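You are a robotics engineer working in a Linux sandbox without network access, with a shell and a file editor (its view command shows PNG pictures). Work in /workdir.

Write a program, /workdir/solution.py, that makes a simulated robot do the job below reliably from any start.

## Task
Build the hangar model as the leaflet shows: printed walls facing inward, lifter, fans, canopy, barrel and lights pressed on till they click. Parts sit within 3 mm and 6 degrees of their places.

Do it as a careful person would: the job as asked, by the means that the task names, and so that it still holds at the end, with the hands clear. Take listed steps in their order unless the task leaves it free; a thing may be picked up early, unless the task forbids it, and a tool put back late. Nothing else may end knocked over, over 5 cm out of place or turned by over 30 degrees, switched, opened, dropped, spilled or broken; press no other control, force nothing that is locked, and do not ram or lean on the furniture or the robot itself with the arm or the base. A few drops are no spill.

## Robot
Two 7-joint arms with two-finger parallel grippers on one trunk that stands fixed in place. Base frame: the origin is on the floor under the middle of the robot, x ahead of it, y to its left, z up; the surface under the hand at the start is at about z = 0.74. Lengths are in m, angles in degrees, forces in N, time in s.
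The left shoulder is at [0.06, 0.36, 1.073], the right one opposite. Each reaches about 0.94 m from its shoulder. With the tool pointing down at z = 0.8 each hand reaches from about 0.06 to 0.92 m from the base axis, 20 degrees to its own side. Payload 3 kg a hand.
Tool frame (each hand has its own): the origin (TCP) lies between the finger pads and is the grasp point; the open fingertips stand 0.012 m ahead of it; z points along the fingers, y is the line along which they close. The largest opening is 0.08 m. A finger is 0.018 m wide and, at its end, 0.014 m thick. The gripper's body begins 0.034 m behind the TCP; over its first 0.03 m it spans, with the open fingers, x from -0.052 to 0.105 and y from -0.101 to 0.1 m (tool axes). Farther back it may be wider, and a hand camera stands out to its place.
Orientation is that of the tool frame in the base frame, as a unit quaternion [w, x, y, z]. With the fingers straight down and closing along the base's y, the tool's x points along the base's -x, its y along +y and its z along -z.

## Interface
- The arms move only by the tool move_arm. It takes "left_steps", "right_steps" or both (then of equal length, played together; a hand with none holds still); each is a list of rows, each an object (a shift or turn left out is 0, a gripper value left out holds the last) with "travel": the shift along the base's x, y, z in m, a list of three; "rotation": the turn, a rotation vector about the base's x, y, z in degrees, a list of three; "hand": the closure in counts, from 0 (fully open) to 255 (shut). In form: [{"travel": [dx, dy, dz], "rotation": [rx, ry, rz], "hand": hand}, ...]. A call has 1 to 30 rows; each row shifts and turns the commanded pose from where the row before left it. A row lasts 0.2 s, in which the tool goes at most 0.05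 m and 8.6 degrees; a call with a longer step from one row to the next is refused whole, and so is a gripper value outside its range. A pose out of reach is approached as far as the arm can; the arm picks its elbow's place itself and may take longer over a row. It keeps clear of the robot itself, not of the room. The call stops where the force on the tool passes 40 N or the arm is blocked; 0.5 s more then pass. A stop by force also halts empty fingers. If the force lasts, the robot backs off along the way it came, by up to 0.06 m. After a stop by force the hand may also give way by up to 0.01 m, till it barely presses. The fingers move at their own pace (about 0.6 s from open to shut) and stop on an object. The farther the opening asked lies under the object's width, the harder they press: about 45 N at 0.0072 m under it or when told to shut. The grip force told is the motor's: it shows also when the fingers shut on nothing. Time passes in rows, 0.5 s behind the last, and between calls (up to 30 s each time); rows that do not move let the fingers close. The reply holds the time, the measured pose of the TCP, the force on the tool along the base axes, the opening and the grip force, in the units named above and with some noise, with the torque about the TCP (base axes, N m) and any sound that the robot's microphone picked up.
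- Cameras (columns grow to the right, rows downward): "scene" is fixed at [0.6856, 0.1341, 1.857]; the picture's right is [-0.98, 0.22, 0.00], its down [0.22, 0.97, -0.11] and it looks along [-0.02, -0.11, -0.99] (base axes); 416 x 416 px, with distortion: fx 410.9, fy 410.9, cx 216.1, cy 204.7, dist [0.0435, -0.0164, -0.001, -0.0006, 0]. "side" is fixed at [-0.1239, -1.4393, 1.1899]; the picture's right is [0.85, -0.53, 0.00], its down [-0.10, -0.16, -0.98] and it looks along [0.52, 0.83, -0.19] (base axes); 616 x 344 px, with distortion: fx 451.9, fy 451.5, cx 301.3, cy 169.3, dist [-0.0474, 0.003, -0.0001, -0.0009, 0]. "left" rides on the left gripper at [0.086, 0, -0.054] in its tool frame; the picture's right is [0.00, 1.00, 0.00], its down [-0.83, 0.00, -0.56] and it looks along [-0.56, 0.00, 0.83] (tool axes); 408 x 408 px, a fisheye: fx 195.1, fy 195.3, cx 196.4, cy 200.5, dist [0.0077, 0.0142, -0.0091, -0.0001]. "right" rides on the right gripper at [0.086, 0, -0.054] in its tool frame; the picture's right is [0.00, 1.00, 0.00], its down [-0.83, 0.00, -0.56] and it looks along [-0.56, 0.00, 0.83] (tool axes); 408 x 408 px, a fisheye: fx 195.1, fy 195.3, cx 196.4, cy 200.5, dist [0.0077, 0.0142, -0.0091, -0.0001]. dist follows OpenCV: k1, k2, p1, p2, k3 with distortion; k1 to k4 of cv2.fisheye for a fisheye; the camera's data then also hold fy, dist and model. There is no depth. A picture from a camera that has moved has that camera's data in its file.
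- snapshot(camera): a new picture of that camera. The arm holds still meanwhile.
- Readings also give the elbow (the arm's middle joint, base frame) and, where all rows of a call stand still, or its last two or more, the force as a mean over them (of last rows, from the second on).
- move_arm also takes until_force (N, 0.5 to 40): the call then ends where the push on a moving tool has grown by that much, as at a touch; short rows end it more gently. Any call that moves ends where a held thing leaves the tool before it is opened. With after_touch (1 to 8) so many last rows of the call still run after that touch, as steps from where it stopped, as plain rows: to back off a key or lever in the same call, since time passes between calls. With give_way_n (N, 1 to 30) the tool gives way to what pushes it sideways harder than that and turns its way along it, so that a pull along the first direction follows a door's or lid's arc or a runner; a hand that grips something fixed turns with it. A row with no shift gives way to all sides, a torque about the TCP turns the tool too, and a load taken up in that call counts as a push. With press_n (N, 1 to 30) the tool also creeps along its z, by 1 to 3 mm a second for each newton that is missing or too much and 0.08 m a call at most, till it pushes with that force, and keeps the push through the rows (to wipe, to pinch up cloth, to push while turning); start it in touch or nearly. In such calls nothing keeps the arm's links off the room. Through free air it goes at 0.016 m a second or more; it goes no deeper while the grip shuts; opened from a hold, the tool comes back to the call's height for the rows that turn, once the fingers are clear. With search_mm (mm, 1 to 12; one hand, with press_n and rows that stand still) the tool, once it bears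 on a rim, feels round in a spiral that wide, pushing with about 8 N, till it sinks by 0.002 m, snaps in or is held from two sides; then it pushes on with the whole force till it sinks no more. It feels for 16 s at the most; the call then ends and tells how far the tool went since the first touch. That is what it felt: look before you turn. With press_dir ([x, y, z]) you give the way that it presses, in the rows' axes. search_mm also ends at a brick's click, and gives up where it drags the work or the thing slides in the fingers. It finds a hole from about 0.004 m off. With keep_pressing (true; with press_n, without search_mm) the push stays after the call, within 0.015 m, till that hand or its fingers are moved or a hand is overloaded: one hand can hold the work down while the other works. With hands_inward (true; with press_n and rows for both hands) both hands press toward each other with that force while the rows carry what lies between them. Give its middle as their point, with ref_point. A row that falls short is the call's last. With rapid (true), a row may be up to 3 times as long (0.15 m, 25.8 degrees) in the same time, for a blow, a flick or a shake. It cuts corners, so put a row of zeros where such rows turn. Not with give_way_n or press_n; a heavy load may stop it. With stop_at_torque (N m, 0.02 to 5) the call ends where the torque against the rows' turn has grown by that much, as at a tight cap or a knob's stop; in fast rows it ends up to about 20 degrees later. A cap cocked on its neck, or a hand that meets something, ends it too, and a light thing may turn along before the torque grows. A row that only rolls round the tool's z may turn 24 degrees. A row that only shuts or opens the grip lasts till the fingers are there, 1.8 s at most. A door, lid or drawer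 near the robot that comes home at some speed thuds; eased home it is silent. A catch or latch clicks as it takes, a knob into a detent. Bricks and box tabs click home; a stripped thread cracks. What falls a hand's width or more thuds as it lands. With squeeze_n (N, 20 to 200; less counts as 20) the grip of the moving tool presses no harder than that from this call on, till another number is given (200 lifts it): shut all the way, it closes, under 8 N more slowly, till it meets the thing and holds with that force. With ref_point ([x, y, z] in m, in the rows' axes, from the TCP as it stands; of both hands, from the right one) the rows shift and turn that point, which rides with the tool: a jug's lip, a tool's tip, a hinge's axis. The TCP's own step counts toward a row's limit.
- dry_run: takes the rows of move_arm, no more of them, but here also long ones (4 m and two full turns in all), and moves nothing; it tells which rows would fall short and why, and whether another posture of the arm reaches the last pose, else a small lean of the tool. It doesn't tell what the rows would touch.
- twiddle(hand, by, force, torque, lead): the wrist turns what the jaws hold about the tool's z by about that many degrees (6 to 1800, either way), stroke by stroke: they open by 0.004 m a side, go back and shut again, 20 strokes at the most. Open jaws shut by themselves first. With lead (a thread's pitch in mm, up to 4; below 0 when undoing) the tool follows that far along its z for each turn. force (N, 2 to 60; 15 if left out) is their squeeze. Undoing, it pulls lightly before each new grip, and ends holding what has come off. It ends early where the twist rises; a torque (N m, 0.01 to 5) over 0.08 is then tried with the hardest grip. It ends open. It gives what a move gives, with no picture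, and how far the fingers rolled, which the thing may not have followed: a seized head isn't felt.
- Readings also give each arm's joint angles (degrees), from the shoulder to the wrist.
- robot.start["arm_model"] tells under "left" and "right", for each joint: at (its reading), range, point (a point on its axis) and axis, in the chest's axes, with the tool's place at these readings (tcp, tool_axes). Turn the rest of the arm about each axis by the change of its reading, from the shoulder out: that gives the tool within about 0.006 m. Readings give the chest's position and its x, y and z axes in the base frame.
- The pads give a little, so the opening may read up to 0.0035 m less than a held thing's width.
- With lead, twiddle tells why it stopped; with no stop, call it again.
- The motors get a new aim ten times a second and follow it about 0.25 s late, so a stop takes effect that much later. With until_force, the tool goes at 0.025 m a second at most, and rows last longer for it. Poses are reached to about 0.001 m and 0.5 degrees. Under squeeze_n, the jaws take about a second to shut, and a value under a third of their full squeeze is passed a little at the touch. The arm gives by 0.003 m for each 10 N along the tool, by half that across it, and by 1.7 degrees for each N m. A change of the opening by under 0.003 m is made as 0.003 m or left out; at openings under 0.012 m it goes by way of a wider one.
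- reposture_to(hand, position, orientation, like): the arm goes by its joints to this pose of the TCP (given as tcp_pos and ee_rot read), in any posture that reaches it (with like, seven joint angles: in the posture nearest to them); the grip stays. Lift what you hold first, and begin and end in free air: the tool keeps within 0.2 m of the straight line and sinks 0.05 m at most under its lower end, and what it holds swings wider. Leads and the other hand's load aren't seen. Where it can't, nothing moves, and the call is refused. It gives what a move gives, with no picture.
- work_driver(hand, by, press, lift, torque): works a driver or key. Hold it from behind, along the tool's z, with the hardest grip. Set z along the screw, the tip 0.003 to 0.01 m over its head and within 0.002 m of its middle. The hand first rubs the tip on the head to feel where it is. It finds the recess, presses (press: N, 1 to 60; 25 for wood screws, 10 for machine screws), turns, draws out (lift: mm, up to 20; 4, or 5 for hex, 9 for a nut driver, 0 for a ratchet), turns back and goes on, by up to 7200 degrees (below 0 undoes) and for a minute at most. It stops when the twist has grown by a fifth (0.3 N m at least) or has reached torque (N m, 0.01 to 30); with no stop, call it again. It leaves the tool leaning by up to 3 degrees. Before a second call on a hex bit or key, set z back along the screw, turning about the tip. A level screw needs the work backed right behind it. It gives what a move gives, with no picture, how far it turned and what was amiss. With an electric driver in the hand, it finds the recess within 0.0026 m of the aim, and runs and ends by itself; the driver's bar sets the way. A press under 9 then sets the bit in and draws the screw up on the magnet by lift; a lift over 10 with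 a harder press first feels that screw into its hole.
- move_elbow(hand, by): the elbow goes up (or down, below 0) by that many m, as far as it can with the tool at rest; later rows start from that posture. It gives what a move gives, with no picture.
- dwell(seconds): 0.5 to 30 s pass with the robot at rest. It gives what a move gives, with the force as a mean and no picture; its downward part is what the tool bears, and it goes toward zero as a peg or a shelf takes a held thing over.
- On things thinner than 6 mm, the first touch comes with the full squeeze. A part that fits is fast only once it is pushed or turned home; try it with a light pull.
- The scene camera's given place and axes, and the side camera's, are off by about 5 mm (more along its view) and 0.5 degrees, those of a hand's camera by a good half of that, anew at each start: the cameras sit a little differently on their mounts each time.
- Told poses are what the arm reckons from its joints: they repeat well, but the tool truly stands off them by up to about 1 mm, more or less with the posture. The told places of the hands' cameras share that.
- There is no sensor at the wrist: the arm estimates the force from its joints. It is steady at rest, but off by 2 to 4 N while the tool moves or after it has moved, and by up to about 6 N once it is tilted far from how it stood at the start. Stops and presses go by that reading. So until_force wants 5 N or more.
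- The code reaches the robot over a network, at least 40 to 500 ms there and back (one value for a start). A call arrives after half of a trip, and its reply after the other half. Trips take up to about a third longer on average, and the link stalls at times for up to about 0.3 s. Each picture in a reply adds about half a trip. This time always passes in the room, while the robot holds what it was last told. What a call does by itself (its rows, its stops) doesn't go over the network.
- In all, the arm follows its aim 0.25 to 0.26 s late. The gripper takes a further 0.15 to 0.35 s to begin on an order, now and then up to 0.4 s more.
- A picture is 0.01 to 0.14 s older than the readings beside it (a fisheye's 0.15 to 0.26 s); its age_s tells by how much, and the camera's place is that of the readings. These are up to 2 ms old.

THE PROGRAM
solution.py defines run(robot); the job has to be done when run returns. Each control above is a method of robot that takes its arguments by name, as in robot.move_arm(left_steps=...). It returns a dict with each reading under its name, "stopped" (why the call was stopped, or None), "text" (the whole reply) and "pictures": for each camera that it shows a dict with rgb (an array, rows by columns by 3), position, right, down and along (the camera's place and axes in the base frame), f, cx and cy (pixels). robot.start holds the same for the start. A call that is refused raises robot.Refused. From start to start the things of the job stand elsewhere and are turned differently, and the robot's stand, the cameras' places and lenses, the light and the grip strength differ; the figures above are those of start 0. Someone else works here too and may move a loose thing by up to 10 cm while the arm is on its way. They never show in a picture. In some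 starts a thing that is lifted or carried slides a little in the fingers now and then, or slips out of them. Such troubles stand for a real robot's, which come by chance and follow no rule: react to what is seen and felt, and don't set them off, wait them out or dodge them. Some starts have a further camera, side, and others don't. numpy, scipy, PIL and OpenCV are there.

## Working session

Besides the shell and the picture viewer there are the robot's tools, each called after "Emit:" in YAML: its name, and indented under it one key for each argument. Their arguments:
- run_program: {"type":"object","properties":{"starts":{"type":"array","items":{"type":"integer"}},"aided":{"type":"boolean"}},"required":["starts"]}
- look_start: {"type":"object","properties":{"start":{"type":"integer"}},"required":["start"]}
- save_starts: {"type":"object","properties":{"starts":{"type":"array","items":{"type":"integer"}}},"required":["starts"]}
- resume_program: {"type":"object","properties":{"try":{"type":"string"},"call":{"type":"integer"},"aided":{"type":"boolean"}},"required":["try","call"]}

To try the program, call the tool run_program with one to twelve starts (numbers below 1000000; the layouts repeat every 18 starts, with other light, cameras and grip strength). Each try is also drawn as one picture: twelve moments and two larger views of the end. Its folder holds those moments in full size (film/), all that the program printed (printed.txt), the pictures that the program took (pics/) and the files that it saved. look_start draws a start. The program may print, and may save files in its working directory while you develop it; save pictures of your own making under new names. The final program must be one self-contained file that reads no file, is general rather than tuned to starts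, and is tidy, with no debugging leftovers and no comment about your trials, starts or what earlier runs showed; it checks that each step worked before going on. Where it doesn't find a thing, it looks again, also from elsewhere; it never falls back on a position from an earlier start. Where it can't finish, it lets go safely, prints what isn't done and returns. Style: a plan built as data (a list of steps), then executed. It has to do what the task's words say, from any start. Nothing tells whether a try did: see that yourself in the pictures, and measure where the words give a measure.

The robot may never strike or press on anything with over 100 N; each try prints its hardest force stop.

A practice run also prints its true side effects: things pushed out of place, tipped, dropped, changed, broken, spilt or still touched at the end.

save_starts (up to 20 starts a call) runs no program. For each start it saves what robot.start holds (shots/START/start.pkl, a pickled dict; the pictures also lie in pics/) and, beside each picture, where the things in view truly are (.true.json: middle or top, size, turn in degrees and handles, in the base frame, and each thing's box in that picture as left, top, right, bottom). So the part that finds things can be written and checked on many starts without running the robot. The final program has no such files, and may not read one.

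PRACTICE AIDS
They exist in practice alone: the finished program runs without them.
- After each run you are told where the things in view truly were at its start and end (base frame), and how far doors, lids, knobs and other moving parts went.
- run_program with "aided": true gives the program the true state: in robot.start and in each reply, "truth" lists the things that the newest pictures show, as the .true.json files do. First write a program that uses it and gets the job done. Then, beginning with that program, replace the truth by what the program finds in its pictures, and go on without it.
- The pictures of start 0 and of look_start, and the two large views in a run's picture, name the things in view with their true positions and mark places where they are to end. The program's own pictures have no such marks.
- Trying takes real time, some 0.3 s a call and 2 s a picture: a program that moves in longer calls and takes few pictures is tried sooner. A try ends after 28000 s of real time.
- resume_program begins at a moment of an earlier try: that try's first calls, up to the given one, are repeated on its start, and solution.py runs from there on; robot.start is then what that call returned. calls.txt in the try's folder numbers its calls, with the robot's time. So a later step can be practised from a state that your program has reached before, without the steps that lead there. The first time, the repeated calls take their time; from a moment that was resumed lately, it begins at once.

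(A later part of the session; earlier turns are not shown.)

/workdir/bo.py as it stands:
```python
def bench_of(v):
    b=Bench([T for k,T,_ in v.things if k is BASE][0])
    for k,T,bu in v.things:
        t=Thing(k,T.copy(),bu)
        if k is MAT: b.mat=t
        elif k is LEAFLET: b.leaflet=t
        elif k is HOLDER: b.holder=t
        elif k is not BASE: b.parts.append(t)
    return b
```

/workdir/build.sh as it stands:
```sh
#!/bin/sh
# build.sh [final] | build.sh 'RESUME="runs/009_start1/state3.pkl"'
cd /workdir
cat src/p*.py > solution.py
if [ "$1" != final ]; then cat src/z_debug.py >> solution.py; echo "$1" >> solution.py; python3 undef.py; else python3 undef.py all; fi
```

```bash
cd /workdir && sed -n 290,570p src/p8_build.py
```

```text
        if stance.hold.low and arm.feel(-Z * 5 * MM, travel=0.6 * MM):
            arm.move(shifted(arm.aim, -Z * 1.5 * MM))
        part.pose = self.resting_pose(part, T, [above, arm.look()])
        slip = twist_between(arm.tool, part.pose @ inverse(grasp)) * BETWEEN_PADS
        arm.grip(0)
        if not -4.5 * MM < arm.opening - stance.hold.width < 1.5 * MM or arm.opening < 1 * MM:
            arm.grip(stance.opening)
            raise Trouble(f"the fingers missed the {part.kind.name}")
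        return nudged(np.eye(4), slip) @ grasp

    def pick(self, part, stance):
        arm = stance.arm
        arm.grasp = arm.first_grasp = self.take(part, stance)
        arm.load, arm.source = part, stance
        arm.move(shifted(arm.aim, Z * 0.025), travel=8 * MM)

    def let_go(self, arm, opening):
        if arm.load:
            arm.load.pose, arm.load = arm.tool @ arm.grasp, None
        arm.grip(opening)
        arm.move(shifted(arm.aim, Z * 0.048), travel=0.012)

    def set_down(self, stance):
        """Sets the part in the hand down gently. A wall goes back into its slot, or has to stand plumb."""
        arm, wall = stance.arm, stance.arm.load.kind in WALLS
        lead = SLOT_DEPTH * (wall and any(gap(slot, stance.part)[0] < 0.04 for slot in self.bench.slots))
        self.go(arm, shifted(stance.part @ inverse(arm.grasp), Z * (lead + 0.02)))
        self.sight_load(arm, arm.look())
        tool = stance.part @ inverse(arm.grasp)
        if wall:
            arm.ease(pose(arm.aim[:3, 3], tool[:3, :3]))
        if lead:
            self.slide_in(arm, stance.part, lead)
        else:
            arm.feel(Z * ((tool - arm.tool)[2, 3] - 1 * MM), 6)
        self.let_go(arm, stance.opening)

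    # ---- fitting

    def sight_load(self, arm, view):
        """Measures how the part sits in the fingers, where it may have slid or swung. Tells whether it shows.

        A wall held by its faces shows only its edge, which tells nothing of a swing."""
        shape, view = arm.load.kind.shape, view.behind(self.bench.covers(arm.load))

        def fitted(slide, swing, slack):
            tool = shifted(view.tool, -Z * slide * MM) @ turn(Y, swing)
            spread = np.array([0.3 * MM * slack, 0.2 * MM, 0.5 * MM * slack, 0.002, 0.02 * slack, 0.002])
            return fit_edges([view], shape, tool @ arm.first_grasp,
                             lambda S: twist_between(tool, S @ inverse(arm.first_grasp)) / spread)[0]

        edge_on = arm.load.kind in WALLS and not arm.source.hold.low
        moves = list(itertools.product(range(-6, 16, 3), [0] if edge_on else range(-16, 17, 8)))
        poses = [fitted(0, 0, 0.4)] + [fitted(*move, 0.8) for move in moves]
        agreeing, total = np.transpose([crosswise_support(view, shape, T) for T in poses])
        shares = agreeing / (np.maximum(total, total[0]) + 10)
        best = np.argmax(shares - np.r_[0, 0.15 + 0.007 * np.abs(moves)[:, 1]])
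        if shares[best] > HELD_SHARE:
            arm.grasp = inverse(view.tool) @ poses[best]
        return shares[best] > HELD_SHARE

    def sight(self, arm, support):
        """Measures the part in the hand and what it goes onto in one picture. A leaning hand may not see the holder."""
        view, part = arm.look(), arm.load
        if not self.sight_load(arm, view):
            raise Trouble(f"the {part.kind.name} has shifted in the fingers")
        seen = self.bench.measure(support, [view.behind([(part.kind.shape, view.tool @ arm.grasp)])], part)
        if support is self.bench.base and not seen:
            raise Trouble("the base isn't where it was")

    def slide_in(self, arm, seat, lead, tight=False):
        """Lowers the part onto its pin or into its groove, pressing it if it is tight. Tells whether it is in."""
        def short():
            return (arm.tool @ arm.grasp - seat)[2, 3]

        arm.clicks = 0
        arm.settle(shifted(seat @ inverse(arm.grasp), Z * (lead + 2 * MM)), arm.grasp[:3, 3])
        arm.feel(-Z * (short() + 8 * MM), travel=max(1 * MM, short() / 24))
        if not tight:
            if 2.5 * MM < short() < lead - 8 * MM:
                arm.press(8)
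            return short() < min(0.4 * lead, 8 * MM)
        for force in PRESS_FORCES:
            if not arm.clicks and 0 < short() < lead - 0.5 * MM:
                arm.press(force)
        if not arm.clicks:
            self.sight_load(arm, arm.look())
        return bool(arm.clicks) or short() < lead - 1.5 * MM

    def insert(self, stance, support, lead, pokes, tight=False):
        """Puts the part in the hand onto the base or into the holder, and lets go of it."""
        arm, part, place = stance.arm, stance.arm.load, inverse(support.pose) @ stance.part

        def over(height):
            return shifted(support.pose @ place @ inverse(arm.grasp), Z * (lead + height))

        self.go(arm, over(0.022))
        for poke in pokes:
            self.sight(arm, support)
            arm.ease(over(0.018), over(8 * MM))
            self.sight(arm, support)
            if self.slide_in(arm, support.pose @ place @ poke, lead, tight):
                break
            arm.move(raised(arm.aim, over(0.018)[2, 3]), travel=5 * MM)
        else:
            raise Trouble(f"the {part.kind.name} doesn't go home")
        self.let_go(arm, stance.opening)
        part.pose = support.pose @ place

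    def fit(self, step, stance):
        arm, part = stance.arm, stance.arm.load
        self.insert(stance, self.bench.base, step.lead * MM, POKES, bool(step.presses))
        view, part.built = arm.look(), True
        self.bench.measure(self.bench.base, [view])
        if arm.clicks or any(self.press_home(part, x) for x in 2 * step.presses):
            return
        part.built = False
        if not (self.bench.shows(part, part.pose, [view]) or self.bench.shows(part, part.pose, self.views_of(part))):
            raise Trouble(f"the {part.kind.name} doesn't sit in its place")
        part.built = True
        if step.presses:
            self.flaws.append(f"the {part.kind.name} hasn't clicked")

    def press_home(self, part, x):
        """Presses with shut fingertips on the part's top, so far (mm) from its middle. Tells whether it clicked."""
        top = part.kind.shape.solids[0 if part.kind is HULL else -1].corners[:, 2].max()
        stance = self.planner(part, part.pose).push(apply(part.pose, (x * MM, 0, top)))
        arm = stance.arm
        if not arm:
            return False
        arm.clicks = 0
        arm.grip(0)
        self.go(arm, shifted(stance.tool, Z * 0.025))
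        arm.ease(shifted(arm.aim, (stance.tool - arm.tool)[:3, 3] + Z * 0.018))
        if arm.feel(-Z * 0.027):
            arm.press(FINGERTIP_FORCE, 3, part.pose[:3, 1])
        arm.move(shifted(arm.aim, Z * 0.04), travel=0.01)
        self.bench.measure(self.bench.base, [arm.look()])
        return bool(arm.clicks)

    # ---- the steps

    def carry(self, step):
        """Brings a part one stage on toward the step's place. Tells whether it now sits there."""
        if not self.bench.loose(step.kind):
            self.search()
        goal = self.bench.base.pose @ step.place
        part = min(self.bench.loose(step.kind), default=None, key=lambda p: self.planner(p, goal).direct(p.pose).cost)
        if not part:
            raise Trouble(f"no {step.kind.name} is to be seen")
        self.study(part)
        fallen = part.kind in WALLS and not part.upright
        if fallen:  # It is first stood in the holder again.
            self.bench.follow_holder(self.views_of(self.bench.holder))
            goal = self.bench.free_slots(part)
        transfer = self.plan(part, goal, Planner.next_transfer)
        if not transfer:
            self.make_room(part, goal)
            return False
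        self.pick(part, transfer.pick)
        if not transfer.final:
            self.set_down(transfer.place)
        elif fallen:
            self.insert(transfer.place, self.bench.holder, SLOT_DEPTH + 2 * MM, SLOT_POKES)
        else:
            self.fit(step, transfer.place)
        return part.built

    def draw_nearer(self, _):
        """Slides the base a little toward the robot by a post if a wall's place is out of reach otherwise."""
        bench, base = self.bench, self.bench.base
        trips = [np.array([tool_pose(T[:3, 3] + Z * 0.06) for T in (wall.pose, base.pose @ step.place)])
                 for step in PLAN if step.kind in WALLS for wall in bench.loose(step.kind)]
        stretches = np.array([[arm.posture(trip)[0].max() for arm in self.arms] for trip in trips] + [[0, 0]])
        shift = (bench.middle - X * BASE_SHIFT - base.pose[:3, 3]) * (1, 1, 0)
        if stretches.min(1).max() < WRIST_REACH + 0.02 or np.linalg.norm(shift) < 8 * MM:
            return True
        goal = shifted(base.pose, shift)
        taken = Relief(bench.middle, [Thing(BASE, goal)])
        for part in bench.parts:
            if not part.built and taken.clearance(apply(part.pose, part.kind.shape.skin), 15) < -3 * MM:
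                return not self.put_aside(part, goal)
        transfer = self.plan(base, goal, Planner.direct)
        if transfer:
            arm = transfer.pick.arm
            grasp = self.take(base, transfer.pick)
            arm.feel(shift, 20, 3 * MM)
            bench.move(base, arm.tool @ grasp)
            self.let_go(arm, transfer.place.opening)
            self.look_at_base()
        return not transfer

    def twist_of(self, pillar):
        arm = self.nearest_arm(pillar.centre)
        arm.grip(FULL_OPENING)
        view = self.look_from(arm, pillar.centre + Z * 0.14)
        self.bench.measure(self.bench.base, [view])
        return self.bench.twist(pillar, view)

    def square_pillars(self, _):
        """Shuts the fingers on each pillar that a wall has turned on its post, which sets it square again."""
        for pillar in [part for part in self.bench.parts if part.kind is PILLAR]:
            twist = self.twist_of(pillar)
            transfer = twist > 2.5 and self.plan(pillar, pillar.pose, Planner.direct)
            if transfer:
                arm, opening = transfer.pick.arm, transfer.pick.opening
                arm.grip(opening)
                self.go(arm, transfer.pick.tool)
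                arm.grip(0)
                self.let_go(arm, opening)
                twist = self.twist_of(pillar)
            if twist > TOLERANCE[1]:
                self.flaws.append("a pillar stands turned")
        return True

    def free_hands(self):
        """Puts back what a hand still holds, notes where a lost part fell, and takes the hands home."""
        for arm in self.arms:
            if arm.load and arm.opening < 0.4 * arm.source.hold.width:
                arm.load.pose = self.bench.floor.lowered(arm.load.kind.shape.corners, arm.tool @ arm.grasp)
                arm.load = None
            lift = (self.lifted(arm, arm.aim) - arm.aim)[2, 3]
            if lift:
                arm.move(shifted(arm.aim, Z * min(lift + 0.01, 0.15)), travel=8 * MM)
            if arm.load:
                self.set_down(arm.source)
        self.rest()

    def give_up(self):
        """Lowers what a hand still holds onto whatever is under it and lets go."""
        for arm in self.arms:
            with contextlib.suppress(Trouble):
                if arm.load:
                    arm.feel(Z * (TABLE_Z - arm.aim[2, 3]), 6, 4 * MM)
                    self.let_go(arm, arm.source.opening)

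    def do(self, step):
        """Tells whether the step got done. After trouble it starts again from what is then to be seen."""
        self.doubts, trouble = [], None
        for _ in range(CARRIES):
            try:
                self.free_hands()
                if trouble:
                    self.look_at_base()
                    trouble = None
                if getattr(self, step.action)(step):
                    return True
            except Trouble as caught:
                trouble = caught
        self.flaws.append(str(trouble or f"the {step.kind.name} didn't get to its place"))
        return False


# Offsets from the measured place at which a part is tried in turn. A wall is put into a slot corner first.
POKES = [pose((x * MM, y * MM, 0)) @ turn(Z, yaw) for x, y, yaw in
         [(0, 0, 0), (0, 0, 0), (1.3, 0, 0), (-1.3, 0, 0), (0, 1.1, 0), (0, -1.1, 0), (0, 0, 0.6), (0, 0, -0.6)]]
SLOT_POKES = [swung(pose(Y * y * 0.3 * MM), Y * np.radians(3), DOOR_WALL.shape.centre)
              for y in sorted(range(-6, 7), key=abs)]
BETWEEN_PADS = np.array([1, 0, 1, 0, 1, 0])
PRESS_FORCES, FINGERTIP_FORCE = (14, 21, 28), 30
SLOT_DEPTH = 14 * MM
BASE_SHIFT = 0.042
TALLEST_PART = TABLE_Z + 0.095
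CARRIES, RETRY_COST = 24, 0.5


def run(robot):
    builder, left = Builder(robot), PLAN
    try:
        builder.survey()
        left = list(itertools.dropwhile(builder.do, PLAN))
        builder.free_hands()
    except Trouble as trouble:
        builder.flaws.append(str(trouble))
        builder.give_up()
    undone = [f"the {step.kind.name} isn't fitted" for step in left if step.kind is not BASE] + builder.flaws
    print("Not done: " + "; ".join(undone) if undone else "The hangar is built.")
```

```bash
cd /workdir && ./build.sh && cat t76.py && (time python3 t77.py '034_*' pillar 0 > /tmp/r_pillar.txt 2>&1 &) ; time python3 t77.py '034_*' rail 0; python3 t77.py '034_*' lifter 0; sleep 20; cat /tmp/r_pillar.txt
```

```text
# tumbled rail finder experiments
exec(open('rv.py').read()); exec(open('bo.py').read())
import sys,time,re
def triples(r,name,frm):
    L=open(rundir(r)+'/log.txt').read()
    return [list(map(int,m.groups()[1:])) for m in re.finditer(r'#(\d+) +follow '+name+r'\S+ \S+ \S+ \S+ \S+ \[v(\d+) v(\d+) v(\d+)\]',L) if int(m[1])>frm]
def tumbled(kind, witnesses, floor, place, steps=np.linspace(14,1,24), n=6, pts=300):
    shape, rng, views = kind.shape, np.random.default_rng(1), [witness.view for witness in witnesses]
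    for T in [T for up in kind.ups for T in guesses(kind, up, witnesses, floor, square_round(place, 0.15), n, rng)]:
        for step in steps * MM:
            tries = [T] + [shifted(swung(T, 1.5 * noise[:3] / shape.radius, apply(T, shape.centre)), noise[3:])
                           for noise in rng.normal(0, step, (40, 6))]
            T = tries[paint_score(witnesses, shape, np.array(tries), pts)[0].argmax()]
        yield fit_edges(views, shape, T, reaches=(12, 10, 8, 6, 4, 3, 2, 1.5))
if __name__=='__main__':
  for r,frm in (('035_start119',842),('035_start120',757),('035_start121',937)):
    V=Views(r)
    for ks in triples(r,'rail',frm)[:4]:
        views=[V[k] for k in ks]; b=bench_of(views[-1]); rail=[p for p in b.parts if p.kind is RAIL]
        place=rail[0].centre if rail else views[-1].pose[:3,3]
        t=[t for k in ks for t in V.raw[k]['truth'] if 'rail' in t['name']][-1]
        t0=time.time(); W=[Witness(v,[b.leaflet.cover]) for v in views]
        for w,v in zip(W,views): w.view=v.behind(b.covers(*rail))
        fits=sorted(tumbled(RAIL,W,b.floor,place),key=lambda f:-f[1])
        print(r[-3:],ks[0],'%.1fs'%(time.time()-t0),' '.join('%.2f(%.0fmm t%.0f)'%(s,np.linalg.norm(apply(T,RAIL.shape.centre)-t['centre'])/MM,np.degrees(np.arccos(T[2,2]))) for T,s in fits), t['tilt'])
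034_start108 0 
034_start109 1 
034_start110 1 
034_start111 1 
034_start112 1 
034_start113 1 
034_start114 3 v142 ok 15mm t7/7 1s
034_start108 1 
034_start109 2 
034_start110 2 
034_start111 1 
034_start112 1 
034_start113 1 
034_start114 3 
034_start108 0 
034_start109 5 
034_start110 7 
034_start111 6 
034_start112 5 
034_start113 6 
034_start114 4 
real	0m8.021s
user	0m7.301s
sys	0m0.372s

real	0m36.999s
user	0m35.754s
sys	0m0.325s
```

```bash
cd /workdir && cat src/z_debug.py
```

```text
# ================= development only
import pickle, time, traceback, sys, io
np.set_printoptions(precision=2, suppress=True, linewidth=200)
RESUME = None
ONLY = globals().get("ONLY")
DROP = globals().get("DROP")
LOG, VIEWS, DBG = [], [], dict(calls=0, truth=None, clock=0, depth=0)
KINDS = {k.name: k for k in [MAT, BASE, LEAFLET, HOLDER, *WALLS, *KIT]}
SHAPES = {**{k.name: k.shape for k in KINDS.values()}, "post": POST_SHAPE, "palm": PALM, "f1": FINGERS[1], "f2": FINGERS[-1]}
def log(*a): LOG.append("#%d %s" % (DBG["calls"], "  " * DBG["depth"]) + " ".join(str(x) for x in a))
def P(T): return "(%.1f %.1f %.1f y%.1f t%.1f)" % (*T[:3, 3] / MM, heading(T[:3, 0]), np.degrees(np.arccos(np.clip(abs(T[2, 2]), -1, 1))))
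def TW(A, B): t = twist_between(A, B); return "[%.2f %.2f %.2f | %.2f %.2f %.2f]" % (*t[:3] / MM, *np.degrees(t[3:]))
def S(x):
    if isinstance(x, np.ndarray): return P(x) if x.shape == (4, 4) else "poses" if x.ndim > 2 else str(x / MM)
    if isinstance(x, Arm): return x.hand
    if isinstance(x, Thing): return x.kind.name + P(x.pose)
    if isinstance(x, Step): return x.kind.name + str(x.at)
    if isinstance(x, Kind): return x.name
    if isinstance(x, Stance): return "%s%s c%.1f op%.0f" % (x.arm.hand, P(x.tool), x.cost, x.opening / MM) if x.arm else "none"
    if isinstance(x, Transfer): return "T%.1f %s > %s %s" % (x.cost, S(x.pick), S(x.place), x.final) if x.pick else "NONE"
    if isinstance(x, View): return "v%d" % x.n
    if isinstance(x, (list, tuple)): return "[" + " ".join(S(y) for y in x[:6]) + "]"
    if callable(x): return x.__name__
    if isinstance(x, float): return "%.4g" % x
    return str(x)
class Pk(pickle.Pickler):
    def persistent_id(self, o):
        if isinstance(o, Kind): return ("kind", o.name)
        if isinstance(o, Shape): return ("shape", next(n for n, s in SHAPES.items() if s is o))
        if isinstance(o, Spy): return ("robot", 0)
        if isinstance(o, type) and o.__name__ in globals() and o.__module__ == __name__: return ("class", o.__name__)
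def dump(o, path):
    with open(path, "wb") as f: Pk(f).dump(o)
def load(path, robot=None):
    class Un(pickle.Unpickler):
        def persistent_load(self, p): return {"kind": KINDS, "shape": SHAPES, "robot": {0: robot}, "class": globals()}[p[0]][p[1]]
    return Un(open(path, "rb")).load()
def _vstate(v):
    d = {k: x for k, x in v.__dict__.items() if k not in ("rgb", "evidences")}; return d
def _vset(v, d):
    v.__dict__.update(d); v.evidences = {}
    v.rgb = cv2.GaussianBlur(np.float32(cv2.imdecode(d["png"], 1)), (0, 0), 0.7)
View.__getstate__, View.__setstate__ = _vstate, _vset
def _vcopy(v): w = View.__new__(View); w.__dict__.update(v.__dict__); return w
View.__copy__ = _vcopy
class Spy:
    def __init__(self, robot): self._r = robot; self.start = robot.start; self.Refused = robot.Refused
    def __getattr__(self, name):
        def call(**kw):
            r = getattr(self._r, name)(**kw); DBG["calls"] += 1
            if name == "snapshot": DBG["truth"] = r.get("truth"); DBG["pic"] = r["pictures"][kw["camera"]]
            elif name == "dry_run":
                if "fall short" in r["text"]: log("dry", r["text"][:200])
            else:
                h = kw.get("hand") or ("left" if "left_steps" in kw else "right"); rows = kw.get(h + "_steps", []); DBG["clock"] = r["clock"]
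                d = np.sum([x.get("travel", [0, 0, 0]) for x in rows], 0) / MM
                log(".", h[0], name[:4], len(rows), d, *[f"{k}={v}" for k, v in kw.items() if "steps" not in k], *["hand=%d" % x["hand"] for x in rows[:1] if "hand" in x], "->", np.array(r[h + "_tcp_pos"]) / MM,
                    "F", r[h + "_ft_force"], "op%.1f" % (r[h + "_opening"] / MM), "ELBOW%s" % r[h + "_elbow"] if abs(r[h + "_elbow"][1]) > 0.42 or r[h + "_elbow"][2] < 1.03 else "", r.get("heard") or "", (r["stopped"] or "")[:110])
            return r
        return call
def trace(cls, name):
    f = getattr(cls, name, None)
    if f is None: return
    def g(self, *a, **k):
        log(name, *map(S, a)); DBG["depth"] += 1; t0 = time.process_time()
        try: r = f(self, *a, **k)
        except Trouble as e:
            if not getattr(e, "told", 0):
                e.told = 1; log("TROUBLE", e); DBG.get("said") == str(e) or print("#%d trouble: %s" % (DBG["calls"], str(e)[:90])); DBG["said"] = str(e); dump(DBG["builder"], "trouble%d.pkl" % DBG["calls"])
            raise
        finally: DBG["depth"] -= 1
        if r is not None: log("=", S(r), "%.1fs" % (time.process_time() - t0))
        return r
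    setattr(cls, name, g)
_look = Arm.look
def look(self, *a):
    v = _look(self, *a); v.n, v.call, v.truth, v.hand = len(VIEWS), DBG["calls"], DBG["truth"], self.hand
    v.png = cv2.imencode(".png", np.uint8(DBG["pic"]["rgb"]))[1]; v.tag = sys._getframe(1).f_code.co_name
    b = DBG["builder"].bench; v.things = [(t.kind, t.pose.copy(), t.built) for t in b.things(self.load)] if b else []
    v.held = (self.load.kind, self.grasp.copy()) if self.load else None
    VIEWS.append(_vstate(v)); log("look v%d" % v.n); return v
Arm.look = look
_fit = fit_edges
def fit_edges(views, shape, T, *a, **k):
    R, share = _fit(views, shape, T, *a, **k); who = sys._getframe(1).f_code.co_name
    if DBG.get("builder") and who not in ("judged", "refits", "resting_pose", "fitted", "<listcomp>", "<genexpr>", "calibrate", "find_base", "fallen_fits", "follow_wall", "sighting"):
        log("fit", who, next((n for n, s in SHAPES.items() if s is shape), "?"), P(R), TW(T, R), "%.2f" % share)
    return R, share
for _n in "resting_pose twist_of press_home draw_nearer put_aside survey search study plan pick set_down fit insert let_go calibrate free_hands slide_in make_room drag look_at_base".split(): trace(Builder, _n)
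for _n in "follow find_missing shows".split(): trace(Bench, _n)
_sl = Builder.sight_load
def sight_load(self, arm, view, *a):
    g = arm.grasp; r = _sl(self, arm, view, *a); log("load v%d" % view.n, TW(inverse(g), inverse(arm.grasp)), r); return r
Builder.sight_load = sight_load
_init = Builder.__init__
def init(self, robot):
    DBG["builder"] = self
    if RESUME:
        self.__dict__.update(load("/workdir/" + RESUME, robot).__dict__); self.survey = lambda: None
        DBG["calls"] = int(RESUME.split("_")[-1][:-4])
        del PLAN[:int(RESUME.split("state")[1].split("_")[0])]
    else: _init(self, robot)
    if ONLY: PLAN[:] = [ALL[k] for k in ONLY]
    if DROP == "others":
        rng = np.random.default_rng(int(1e4 * sum(robot.start["left_tcp_pos"]) + robot.start["pictures"]["scene"]["rgb"].sum()))
        globals()["DROP"] = {int(k): rng.uniform(0.3, 0.85) for k in rng.choice([0, 1, 2, 3, 4, 6, 7, 8, 9, 14, 15, 16], 5, replace=False)}
        print("drops", {k: round(f, 2) for k, f in sorted(DROP.items())})
    if DROP in ("random", "one"):
        rng = np.random.default_rng(int(1e4 * sum(robot.start["left_tcp_pos"]) + robot.start["pictures"]["scene"]["rgb"].sum()))
        globals()["DROP"] = {k.name: (rng.uniform(0.05, 0.85), 0) for k in (WALLS if DROP == "random" else [WALLS[rng.integers(3)]])}
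Builder.__init__ = init
_do, ALL = Builder.do, list(PLAN)
def do(self, step):
    self.__dict__.pop("survey", None)
    k = next(i for i, s in enumerate(ALL) if s is step); dump(self, "state%d_%d.pkl" % (k, DBG["calls"]))
    if k == 0: log("PARTS", *["\n      " + S(t) for t in self.bench.things()])
    log("STEP", k, S(step), "clock %.0f" % DBG["clock"]); return _do(self, step) or bool(ONLY)
Builder.do = do
_fit2 = Builder.fit
def fit2(self, step, stance):
    k = next(i for i, s in enumerate(ALL) if s is step)
    if DROP and k in DROP:
        f, arm = DROP.pop(k), stance.arm; self.rest(but=arm)
        route = self.route(arm, shifted(stance.tool, Z * (step.lead * MM + 0.022))) or [arm.aim]
        ps = arm.path(route, 0.01); d = np.cumsum([0] + [np.linalg.norm((A - B)[:2, 3]) for A, B in zip(ps, ps[1:])])
        j = int(np.searchsorted(d, f * d[-1])); arm.move(*ps[:j:3], ps[j])
        arm.grip(min(arm.opening + 0.016, 0.08)); arm.grip(0); log("DROPPED"); print("#%d dropped %s" % (DBG["calls"], step.kind.name)); raise Trouble("dropped")
    if DROP and step.kind.name in DROP:
        f, dz = DROP.pop(step.kind.name); arm = stance.arm
        A, B = raised(arm.aim, 0.93 + dz), raised(stance.tool, 0.93 + dz); ps = arm.between(A, B, 0.003)
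        arm.move(A, ps[int(f * (len(ps) - 1))]); arm.grip(0.02); arm.grip(0); log("DROPPED"); raise Trouble("dropped")
    return _fit2(self, step, stance)
Builder.fit = fit2
_run = run
def run(robot):
    t0 = time.time()
    try: _run(Spy(robot))
    except Exception: log(traceback.format_exc()); print(traceback.format_exc()[-250:])
    finally:
        open("log.txt", "w").write("\n".join(LOG)); [dump(VIEWS[k:k + 100], "views%s.pkl" % (k // 100 or "")) for k in range(0, len(VIEWS), 100)]
        if DBG.get("builder"): dump(DBG["builder"], "end.pkl")
        print("calls", DBG["calls"], "views", len(VIEWS), "clock", DBG["clock"], "real %.0f cpu %.0f" % (time.time() - t0, time.process_time()))
```

```bash
cd /workdir && ./build.sh && tail -3 solution.py && cp -r src src_036
```

```text
        if DBG.get("builder"): dump(DBG["builder"], "end.pkl")
        print("calls", DBG["calls"], "views", len(VIEWS), "clock", DBG["clock"], "real %.0f cpu %.0f" % (time.time() - t0, time.process_time()))
```

Emit:
run_program:
  starts: [122,123,124,125,126,127,128]
  aided: false

```text
start 122: the program ran to its end; ended at 1814 s after 707 calls; force stops 0; side effects: none; picture: runs/036_start122/film.png
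truly, at the start (base frame, m): grooved pillar middle [0.715, 0.283, 0.785], turned -36.0 degrees; grooved pillar middle [0.613, 0.309, 0.785], turned 141.0 degrees; grooved pillar middle [0.454, 0.245, 0.751], turned 32.0 degrees; grooved pillar middle [0.534, 0.228, 0.785], turned -44.0 degrees; door wall panel middle [0.646, 0.185, 0.79], turned -90.0 degrees; pipe wall panel middle [0.698, 0.185, 0.79], turned -90.0 degrees; window wall panel middle [0.75, 0.185, 0.79], turned -90.0 degrees; corner rail middle [0.736, -0.365, 0.755], turned -90.0 degrees; warning light middle [0.601, -0.234, 0.76], turned 32.0 degrees; warning light middle [0.493, -0.161, 0.748], turned 93.0 degrees; lifter hull middle [0.505, -0.03, 0.762], turned 31.0 degrees; cockpit canopy middle [0.572, -0.428, 0.757], turned -135.0 degrees; fuel barrel middle [0.521, -0.213, 0.761], turned -22.0 degrees; lift fan middle [0.833, -0.345, 0.75], turned 112.0 degrees; lift fan middle [0.647, -0.351, 0.756], turned 65.0 degrees; hangar base middle [0.663, -0.09, 0.802], turned -90.0 degrees
truly, at the end (base frame, m): grooved pillar middle [0.724, -0.09, 0.801], turned -1.0 degrees; grooved pillar middle [0.629, 0.005, 0.801], turned 180.0 degrees; grooved pillar middle [0.724, -0.185, 0.801], turned 0.0 degrees; grooved pillar middle [0.724, 0.005, 0.801], turned -90.0 degrees; door wall panel middle [0.724, -0.138, 0.8], turned -90.0 degrees; pipe wall panel middle [0.676, 0.004, 0.8], turned 0.0 degrees; window wall panel middle [0.724, -0.043, 0.8], turned -90.0 degrees; corner rail middle [0.677, -0.09, 0.841], turned -90.0 degrees; warning light middle [0.724, -0.185, 0.856], turned -32.0 degrees; warning light middle [0.629, 0.005, 0.856], turned -55.0 degrees; lifter hull middle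 [0.64, -0.117, 0.779], turned -90.0 degrees; cockpit canopy middle [0.64, -0.122, 0.793], turned -90.0 degrees; fuel barrel middle [0.684, -0.04, 0.781], turned 11.0 degrees; lift fan middle [0.599, -0.1, 0.778], turned 173.0 degrees; lift fan middle [0.681, -0.1, 0.778], turned -115.0 degrees
#347 trouble: the left arm: stopped in row 6 (left hand): the held thing left the tool; the commanded po
The hangar is built.
calls 707 views 186 clock 1814.0 real 1692 cpu 223

start 123: the program ran to its end; ended at 1393 s after 681 calls; force stops 0; side effects: none; picture: runs/036_start123/film.png
truly, at the start (base frame, m): grooved pillar middle [0.577, 0.261, 0.785], turned 159.0 degrees; grooved pillar middle [0.807, 0.189, 0.785], turned 102.0 degrees; grooved pillar middle [0.472, -0.067, 0.751], turned 12.0 degrees; grooved pillar middle [0.577, 0.126, 0.785], turned 77.0 degrees; door wall panel middle [0.646, 0.235, 0.79], turned -90.0 degrees; pipe wall panel middle [0.698, 0.235, 0.79], turned -90.0 degrees; window wall panel middle [0.75, 0.235, 0.79], turned -90.0 degrees; corner rail middle [0.735, -0.315, 0.755], turned -90.0 degrees; warning light middle [0.551, -0.383, 0.76], turned 152.0 degrees; warning light middle [0.561, -0.189, 0.76], turned -163.0 degrees; lifter hull middle [0.581, -0.267, 0.763], turned 73.0 degrees; cockpit canopy middle [0.824, -0.383, 0.753], turned -17.0 degrees; fuel barrel middle [0.735, -0.456, 0.755], turned -120.0 degrees; lift fan middle [0.639, -0.385, 0.756], turned -96.0 degrees; lift fan middle [0.599, -0.415, 0.756], turned -123.0 degrees; slotted wall holder middle [0.698, 0.235, 0.76], turned -90.0 degrees
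truly, at the end (base frame, m): grooved pillar middle [0.723, 0.055, 0.801], turned 180.0 degrees; grooved pillar middle [0.723, -0.04, 0.801], turned 90.0 degrees; grooved pillar middle [0.723, -0.135, 0.801], turned 91.0 degrees; grooved pillar middle [0.629, 0.054, 0.801], turned 90.0 degrees; door wall panel middle [0.723, -0.088, 0.8], turned -90.0 degrees; pipe wall panel middle [0.676, 0.054, 0.8], turned 0.0 degrees; window wall panel middle [0.723, 0.006, 0.8], turned -90.0 degrees; corner rail middle [0.676, -0.041, 0.841], turned -90.0 degrees; warning light middle [0.628, 0.055, 0.857], turned 178.0 degrees; warning light middle [0.723, -0.135, 0.856], turned -161.0 degrees; lifter hull middle [0.639, -0.067, 0.779], turned -90.0 degrees; cockpit canopy middle [0.639, -0.072, 0.793], turned -90.0 degrees; fuel barrel middle [0.683, 0.01, 0.781], turned -161.0 degrees; lift fan middle [0.68, -0.05, 0.778], turned 86.0 degrees; lift fan middle [0.598, -0.05, 0.778], turned -101.0 degrees; slotted wall holder middle [0.698, 0.235, 0.76], turned -90.0 degrees
#402 trouble: the pillar isn't where it was
The hangar is built.
calls 681 views 179 clock 1393.2 real 1420 cpu 201

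start 124: the program ran to its end; ended at 1389 s after 638 calls; force stops 0; side effects: none; picture: runs/036_start124/film.png
truly, at the start (base frame, m): grooved pillar middle [0.684, 0.376, 0.785], turned 162.0 degrees; grooved pillar middle [0.582, 0.23, 0.785], turned -168.0 degrees; grooved pillar middle [0.643, 0.16, 0.785], turned 158.0 degrees; grooved pillar middle [0.478, 0.233, 0.751], turned -92.0 degrees; door wall panel middle [0.646, 0.285, 0.79], turned -90.0 degrees; pipe wall panel middle [0.698, 0.285, 0.79], turned -90.0 degrees; window wall panel middle [0.75, 0.285, 0.79], turned -90.0 degrees; corner rail middle [0.736, -0.265, 0.755], turned -90.0 degrees; warning light middle [0.65, -0.194, 0.76], turned 158.0 degrees; warning light middle [0.534, -0.116, 0.76], turned 108.0 degrees; lifter hull middle [0.534, -0.207, 0.763], turned -80.0 degrees; cockpit canopy middle [0.551, -0.007, 0.757], turned -65.0 degrees; fuel barrel middle [0.728, -0.501, 0.751], turned -92.0 degrees; lift fan middle [0.634, -0.332, 0.756], turned 35.0 degrees; lift fan middle [0.573, -0.356, 0.756], turned 50.0 degrees; slotted wall holder middle [0.698, 0.285, 0.76], turned -90.0 degrees
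truly, at the end (base frame, m): grooved pillar middle [0.629, 0.105, 0.801], turned 179.0 degrees; grooved pillar middle [0.723, 0.105, 0.801], turned 179.0 degrees; grooved pillar middle [0.723, 0.01, 0.801], turned -89.0 degrees; grooved pillar middle [0.723, -0.085, 0.801], turned 91.0 degrees; door wall panel middle [0.723, -0.037, 0.8], turned -90.0 degrees; pipe wall panel middle [0.676, 0.104, 0.8], turned 0.0 degrees; window wall panel middle [0.723, 0.058, 0.8], turned -90.0 degrees; corner rail middle [0.676, 0.01, 0.841], turned -90.0 degrees; warning light middle [0.723, -0.085, 0.856], turned 135.0 degrees; warning light middle [0.628, 0.105, 0.856], turned 106.0 degrees; lifter hull middle [0.639, -0.017, 0.779], turned -90.0 degrees; cockpit canopy middle [0.639, -0.022, 0.793], turned -90.0 degrees; fuel barrel middle [0.683, 0.06, 0.782], turned -169.0 degrees; lift fan middle [0.68, 0.0, 0.777], turned -149.0 degrees; lift fan middle [0.598, 0.0, 0.777], turned 71.0 degrees; slotted wall holder middle [0.698, 0.285, 0.76], turned -90.0 degrees
The hangar is built.
calls 638 views 167 clock 1389.0 real 1525 cpu 220

start 125: the program ran to its end; ended at 1684 s after 675 calls; force stops 1, the hardest at 40 N; side effects: none; picture: runs/036_start125/film.png
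truly, at the start (base frame, m): grooved pillar middle [0.59, 0.407, 0.785], turned -115.0 degrees; grooved pillar middle [0.641, 0.388, 0.785], turned -101.0 degrees; grooved pillar middle [0.619, 0.164, 0.785], turned -150.0 degrees; grooved pillar middle [0.803, 0.288, 0.785], turned -20.0 degrees; door wall panel middle [0.646, 0.285, 0.79], turned -90.0 degrees; pipe wall panel middle [0.698, 0.285, 0.79], turned -90.0 degrees; window wall panel middle [0.75, 0.285, 0.79], turned -90.0 degrees; corner rail middle [0.736, -0.265, 0.755], turned -90.0 degrees; warning light middle [0.638, -0.358, 0.76], turned 147.0 degrees; warning light middle [0.587, -0.356, 0.76], turned -146.0 degrees; lifter hull middle [0.578, -0.202, 0.763], turned -90.0 degrees; cockpit canopy middle [0.702, -0.417, 0.75], turned -22.0 degrees; fuel barrel middle [0.564, -0.422, 0.751], turned -115.0 degrees; lift fan middle [0.575, -0.142, 0.756], turned 82.0 degrees; lift fan middle [0.53, -0.043, 0.756], turned 153.0 degrees; slotted wall holder middle [0.698, 0.285, 0.76], turned -90.0 degrees
truly, at the end (base frame, m): grooved pillar middle [0.723, 0.105, 0.801], turned -90.0 degrees; grooved pillar middle [0.628, 0.105, 0.801], turned -90.0 degrees; grooved pillar middle [0.723, -0.085, 0.801], turned -89.0 degrees; grooved pillar middle [0.723, 0.01, 0.801], turned 1.0 degrees; door wall panel middle [0.723, -0.038, 0.8], turned -90.0 degrees; pipe wall panel middle [0.675, 0.105, 0.8], turned 0.0 degrees; window wall panel middle [0.723, 0.057, 0.8], turned -90.0 degrees; corner rail middle [0.675, 0.01, 0.841], turned -90.0 degrees; warning light middle [0.723, -0.085, 0.856], turned 165.0 degrees; warning light middle [0.628, 0.105, 0.856], turned -107.0 degrees; lifter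 hull middle [0.639, -0.017, 0.779], turned -90.0 degrees; cockpit canopy middle [0.639, -0.021, 0.793], turned -90.0 degrees; fuel barrel middle [0.683, 0.06, 0.781], turned -101.0 degrees; lift fan middle [0.598, 0.0, 0.778], turned 75.0 degrees; lift fan middle [0.68, 0.0, 0.778], turned -64.0 degrees; slotted wall holder middle [0.698, 0.285, 0.76], turned -90.0 degrees
#253 trouble: the canopy isn't where it was
The hangar is built.
calls 675 views 179 clock 1684.3 real 1677 cpu 253

start 126: the program ran to its end; ended at 1506 s after 656 calls; force stops 0; side effects: none; picture: runs/036_start126/film.png
truly, at the start (base frame, m): grooved pillar middle [0.69, 0.213, 0.785], turned -145.0 degrees; grooved pillar middle [0.924, 0.374, 0.751], turned 65.0 degrees; grooved pillar middle [0.564, 0.348, 0.785], turned -24.0 degrees; grooved pillar middle [0.711, 0.267, 0.785], turned -171.0 degrees; door wall panel middle [0.696, 0.335, 0.79], turned -90.0 degrees; pipe wall panel middle [0.748, 0.335, 0.79], turned -90.0 degrees; window wall panel middle [0.8, 0.335, 0.79], turned -90.0 degrees; corner rail middle [0.903, -0.28, 0.751], turned 5.0 degrees; warning light middle [0.57, 0.004, 0.76], turned -9.0 degrees; warning light middle [0.661, -0.205, 0.76], turned -77.0 degrees; lifter hull middle [0.606, -0.128, 0.763], turned 103.0 degrees; cockpit canopy middle [0.75, -0.328, 0.757], turned 108.0 degrees; fuel barrel middle [0.717, -0.374, 0.751], turned -37.0 degrees; lift fan middle [0.609, -0.292, 0.756], turned 30.0 degrees; lift fan middle [0.604, -0.209, 0.756], turned 130.0 degrees; hangar base middle [0.713, 0.06, 0.802], turned -90.0 degrees
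truly, at the end (base frame, m): grooved pillar middle [0.678, 0.155, 0.801], turned 179.0 degrees; grooved pillar middle [0.773, -0.035, 0.801], turned 1.0 degrees; grooved pillar middle [0.773, 0.155, 0.801], turned -1.0 degrees; grooved pillar middle [0.773, 0.06, 0.801], turned -90.0 degrees; door wall panel middle [0.773, 0.012, 0.8], turned -90.0 degrees; pipe wall panel middle [0.726, 0.155, 0.8], turned 0.0 degrees; window wall panel middle [0.773, 0.107, 0.8], turned -90.0 degrees; corner rail middle [0.726, 0.06, 0.841], turned -90.0 degrees; warning light middle [0.773, -0.035, 0.857], turned -11.0 degrees; warning light middle [0.678, 0.155, 0.856], turned -49.0 degrees; lifter hull middle [0.689, 0.033, 0.779], turned -90.0 degrees; cockpit canopy middle [0.689, 0.028, 0.793], turned -90.0 degrees; fuel barrel middle [0.733, 0.11, 0.781], turned 61.0 degrees; lift fan middle [0.648, 0.05, 0.778], turned 35.0 degrees; lift fan middle [0.73, 0.05, 0.778], turned -68.0 degrees; slotted wall holder middle [0.747, 0.335, 0.76], turned -90.0 degrees
#293 trouble: the left arm: stopped in row 6 (left hand): the held thing left the tool; the commanded po
The hangar is built.
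calls 656 views 179 clock 1506.0 real 1456 cpu 198

start 127: the program ran to its end; ended at 1510 s after 692 calls; force stops 0; side effects: none; picture: runs/036_start127/film.png
truly, at the start (base frame, m): grooved pillar middle [0.662, 0.105, 0.785], turned 86.0 degrees; grooved pillar middle [0.543, -0.079, 0.785], turned 163.0 degrees; grooved pillar middle [0.592, 0.28, 0.785], turned -16.0 degrees; grooved pillar middle [0.722, 0.264, 0.785], turned -52.0 degrees; door wall panel middle [0.646, 0.185, 0.79], turned -90.0 degrees; pipe wall panel middle [0.698, 0.185, 0.79], turned -90.0 degrees; window wall panel middle [0.75, 0.185, 0.79], turned -90.0 degrees; corner rail middle [0.736, -0.365, 0.755], turned -90.0 degrees; warning light middle [0.641, -0.288, 0.76], turned -86.0 degrees; warning light middle [0.576, -0.441, 0.76], turned -121.0 degrees; lifter hull middle [0.561, -0.297, 0.763], turned 29.0 degrees; cockpit canopy middle [0.652, -0.235, 0.757], turned 172.0 degrees; fuel barrel middle [0.703, -0.44, 0.765], turned -90.0 degrees; lift fan middle [0.604, -0.5, 0.747], turned -67.0 degrees; lift fan middle [0.706, -0.501, 0.746], turned 170.0 degrees; slotted wall holder middle [0.698, 0.185, 0.76], turned -90.0 degrees
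truly, at the end (base frame, m): grooved pillar middle [0.723, -0.09, 0.801], turned 0.0 degrees; grooved pillar middle [0.723, 0.005, 0.801], turned 179.0 degrees; grooved pillar middle [0.629, 0.005, 0.801], turned -2.0 degrees; grooved pillar middle [0.723, -0.184, 0.801], turned -91.0 degrees; door wall panel middle [0.723, -0.137, 0.8], turned -90.0 degrees; pipe wall panel middle [0.676, 0.005, 0.8], turned 0.0 degrees; window wall panel middle [0.723, -0.043, 0.8], turned -90.0 degrees; corner rail middle [0.676, -0.089, 0.841], turned -90.0 degrees; warning light middle [0.723, -0.185, 0.856], turned -63.0 degrees; warning light middle [0.628, 0.005, 0.856], turned -81.0 degrees; lifter hull middle [0.639, -0.117, 0.779], turned -90.0 degrees; cockpit canopy middle [0.639, -0.121, 0.793], turned -90.0 degrees; fuel barrel middle [0.683, -0.04, 0.781], turned 12.0 degrees; lift fan middle [0.68, -0.1, 0.778], turned -145.0 degrees; lift fan middle [0.598, -0.1, 0.778], turned -78.0 degrees
The hangar is built.
calls 692 views 191 clock 1509.8 real 1515 cpu 218

start 128: the program ran to its end; ended at 1638 s after 728 calls; force stops 0; side effects: none; picture: runs/036_start128/film.png
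truly, at the start (base frame, m): grooved pillar middle [0.527, 0.341, 0.785], turned -109.0 degrees; grooved pillar middle [0.869, 0.227, 0.751], turned 104.0 degrees; grooved pillar middle [0.601, 0.276, 0.785], turned 35.0 degrees; grooved pillar middle [0.529, -0.014, 0.785], turned -136.0 degrees; door wall panel middle [0.646, 0.235, 0.79], turned -90.0 degrees; pipe wall panel middle [0.698, 0.235, 0.79], turned -90.0 degrees; window wall panel middle [0.75, 0.235, 0.79], turned -90.0 degrees; corner rail middle [0.735, -0.315, 0.755], turned -90.0 degrees; warning light middle [0.585, -0.281, 0.76], turned 62.0 degrees; warning light middle [0.515, -0.285, 0.76], turned -93.0 degrees; lifter hull middle [0.559, -0.221, 0.763], turned 89.0 degrees; cockpit canopy middle [0.552, -0.41, 0.757], turned 20.0 degrees; fuel barrel middle [0.562, -0.453, 0.756], turned -132.0 degrees; lift fan middle [0.644, -0.201, 0.756], turned -34.0 degrees; lift fan middle [0.641, -0.433, 0.756], turned 101.0 degrees; slotted wall holder middle [0.698, 0.235, 0.76], turned -90.0 degrees
truly, at the end (base frame, m): grooved pillar middle [0.723, -0.04, 0.801], turned -90.0 degrees; grooved pillar middle [0.724, -0.135, 0.801], turned -180.0 degrees; grooved pillar middle [0.723, 0.055, 0.801], turned -2.0 degrees; grooved pillar middle [0.628, 0.055, 0.801], turned -91.0 degrees; door wall panel middle [0.723, -0.087, 0.8], turned -90.0 degrees; pipe wall panel middle [0.675, 0.055, 0.8], turned 0.0 degrees; window wall panel middle [0.723, 0.007, 0.8], turned -90.0 degrees; corner rail middle [0.675, -0.04, 0.841], turned -90.0 degrees; warning light middle [0.723, -0.135, 0.856], turned 71.0 degrees; warning light middle [0.629, 0.055, 0.856], turned -79.0 degrees; lifter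 hull middle [0.639, -0.068, 0.779], turned -90.0 degrees; cockpit canopy middle [0.639, -0.072, 0.793], turned -90.0 degrees; fuel barrel middle [0.683, 0.01, 0.781], turned 57.0 degrees; lift fan middle [0.598, -0.05, 0.778], turned -36.0 degrees; lift fan middle [0.68, -0.05, 0.778], turned -66.0 degrees; slotted wall holder middle [0.698, 0.235, 0.76], turned -90.0 degrees
The hangar is built.
calls 728 views 184 clock 1638.0 real 1693 cpu 275
```

View /workdir/runs/036_start122/film.png

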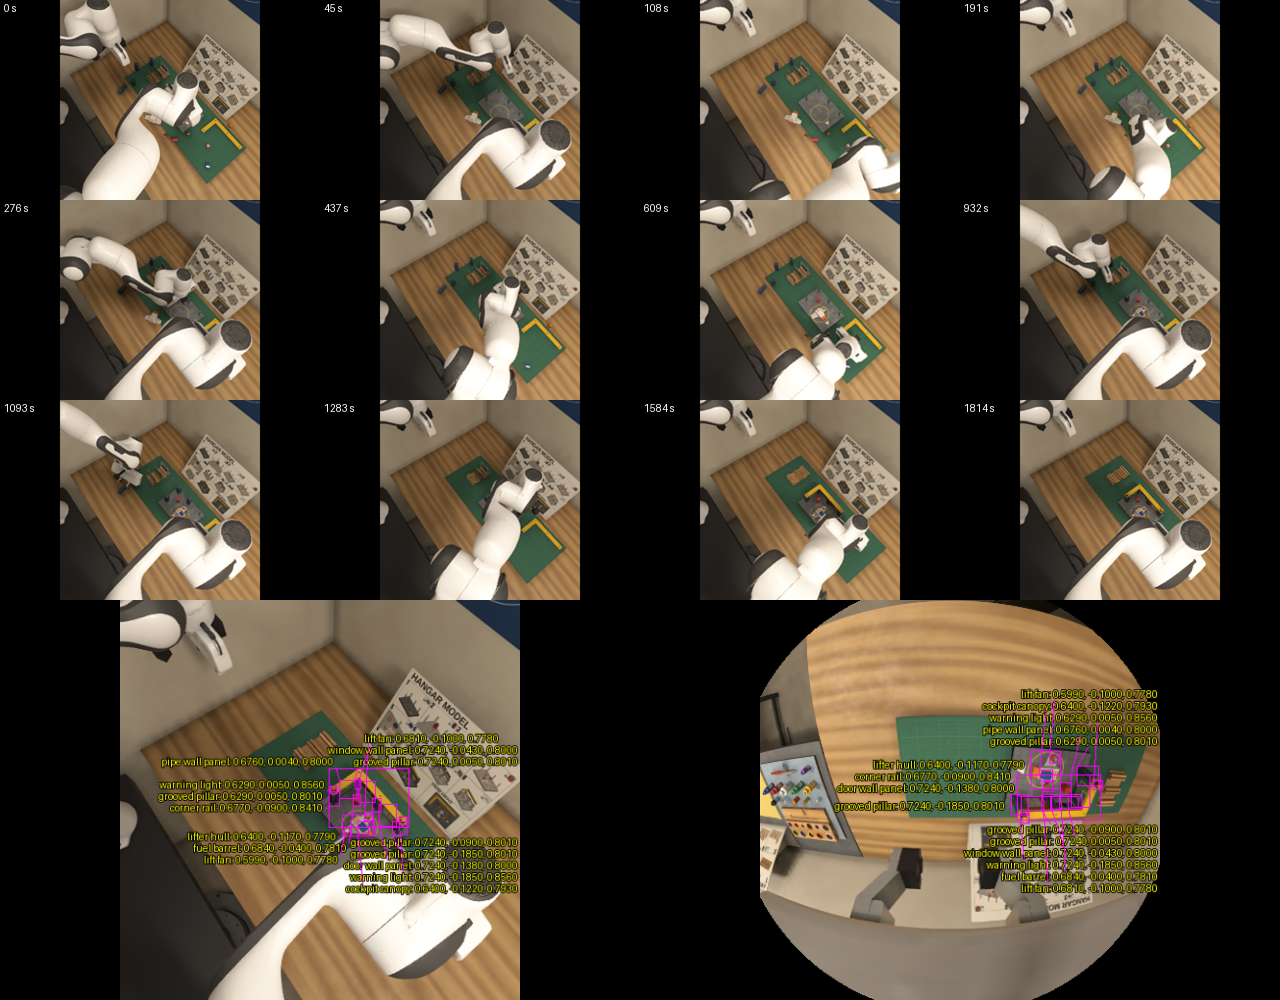

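```bash
cd /workdir; ls runs/036_start122 | head -40; for s in 122 123 124 125 126 127 128; do echo $s $(grep -c 'click' runs/036_start$s/log.txt) $(grep -c press_home runs/036_start$s/log.txt) $(grep -c "make_room" runs/036_start$s/log.txt) $(grep -c " search" runs/036_start$s/log.txt); done
```

```text
calls.txt
end.pkl
film
film.png
log.txt
pics
printed.txt
solution.py
state0_53.pkl
state10_472.pkl
state11_507.pkl
state12_536.pkl
state13_565.pkl
state14_581.pkl
state15_610.pkl
state16_643.pkl
state1_109.pkl
state2_144.pkl
state3_177.pkl
state4_255.pkl
state5_298.pkl
state6_300.pkl
state7_328.pkl
state8_380.pkl
state9_412.pkl
trouble347.pkl
views.pkl
views1.pkl
122 0 0 0 0
123 0 0 0 0
124 0 1 0 0
125 0 0 0 0
126 0 0 0 1
127 0 0 0 1
128 0 2 1 0
```

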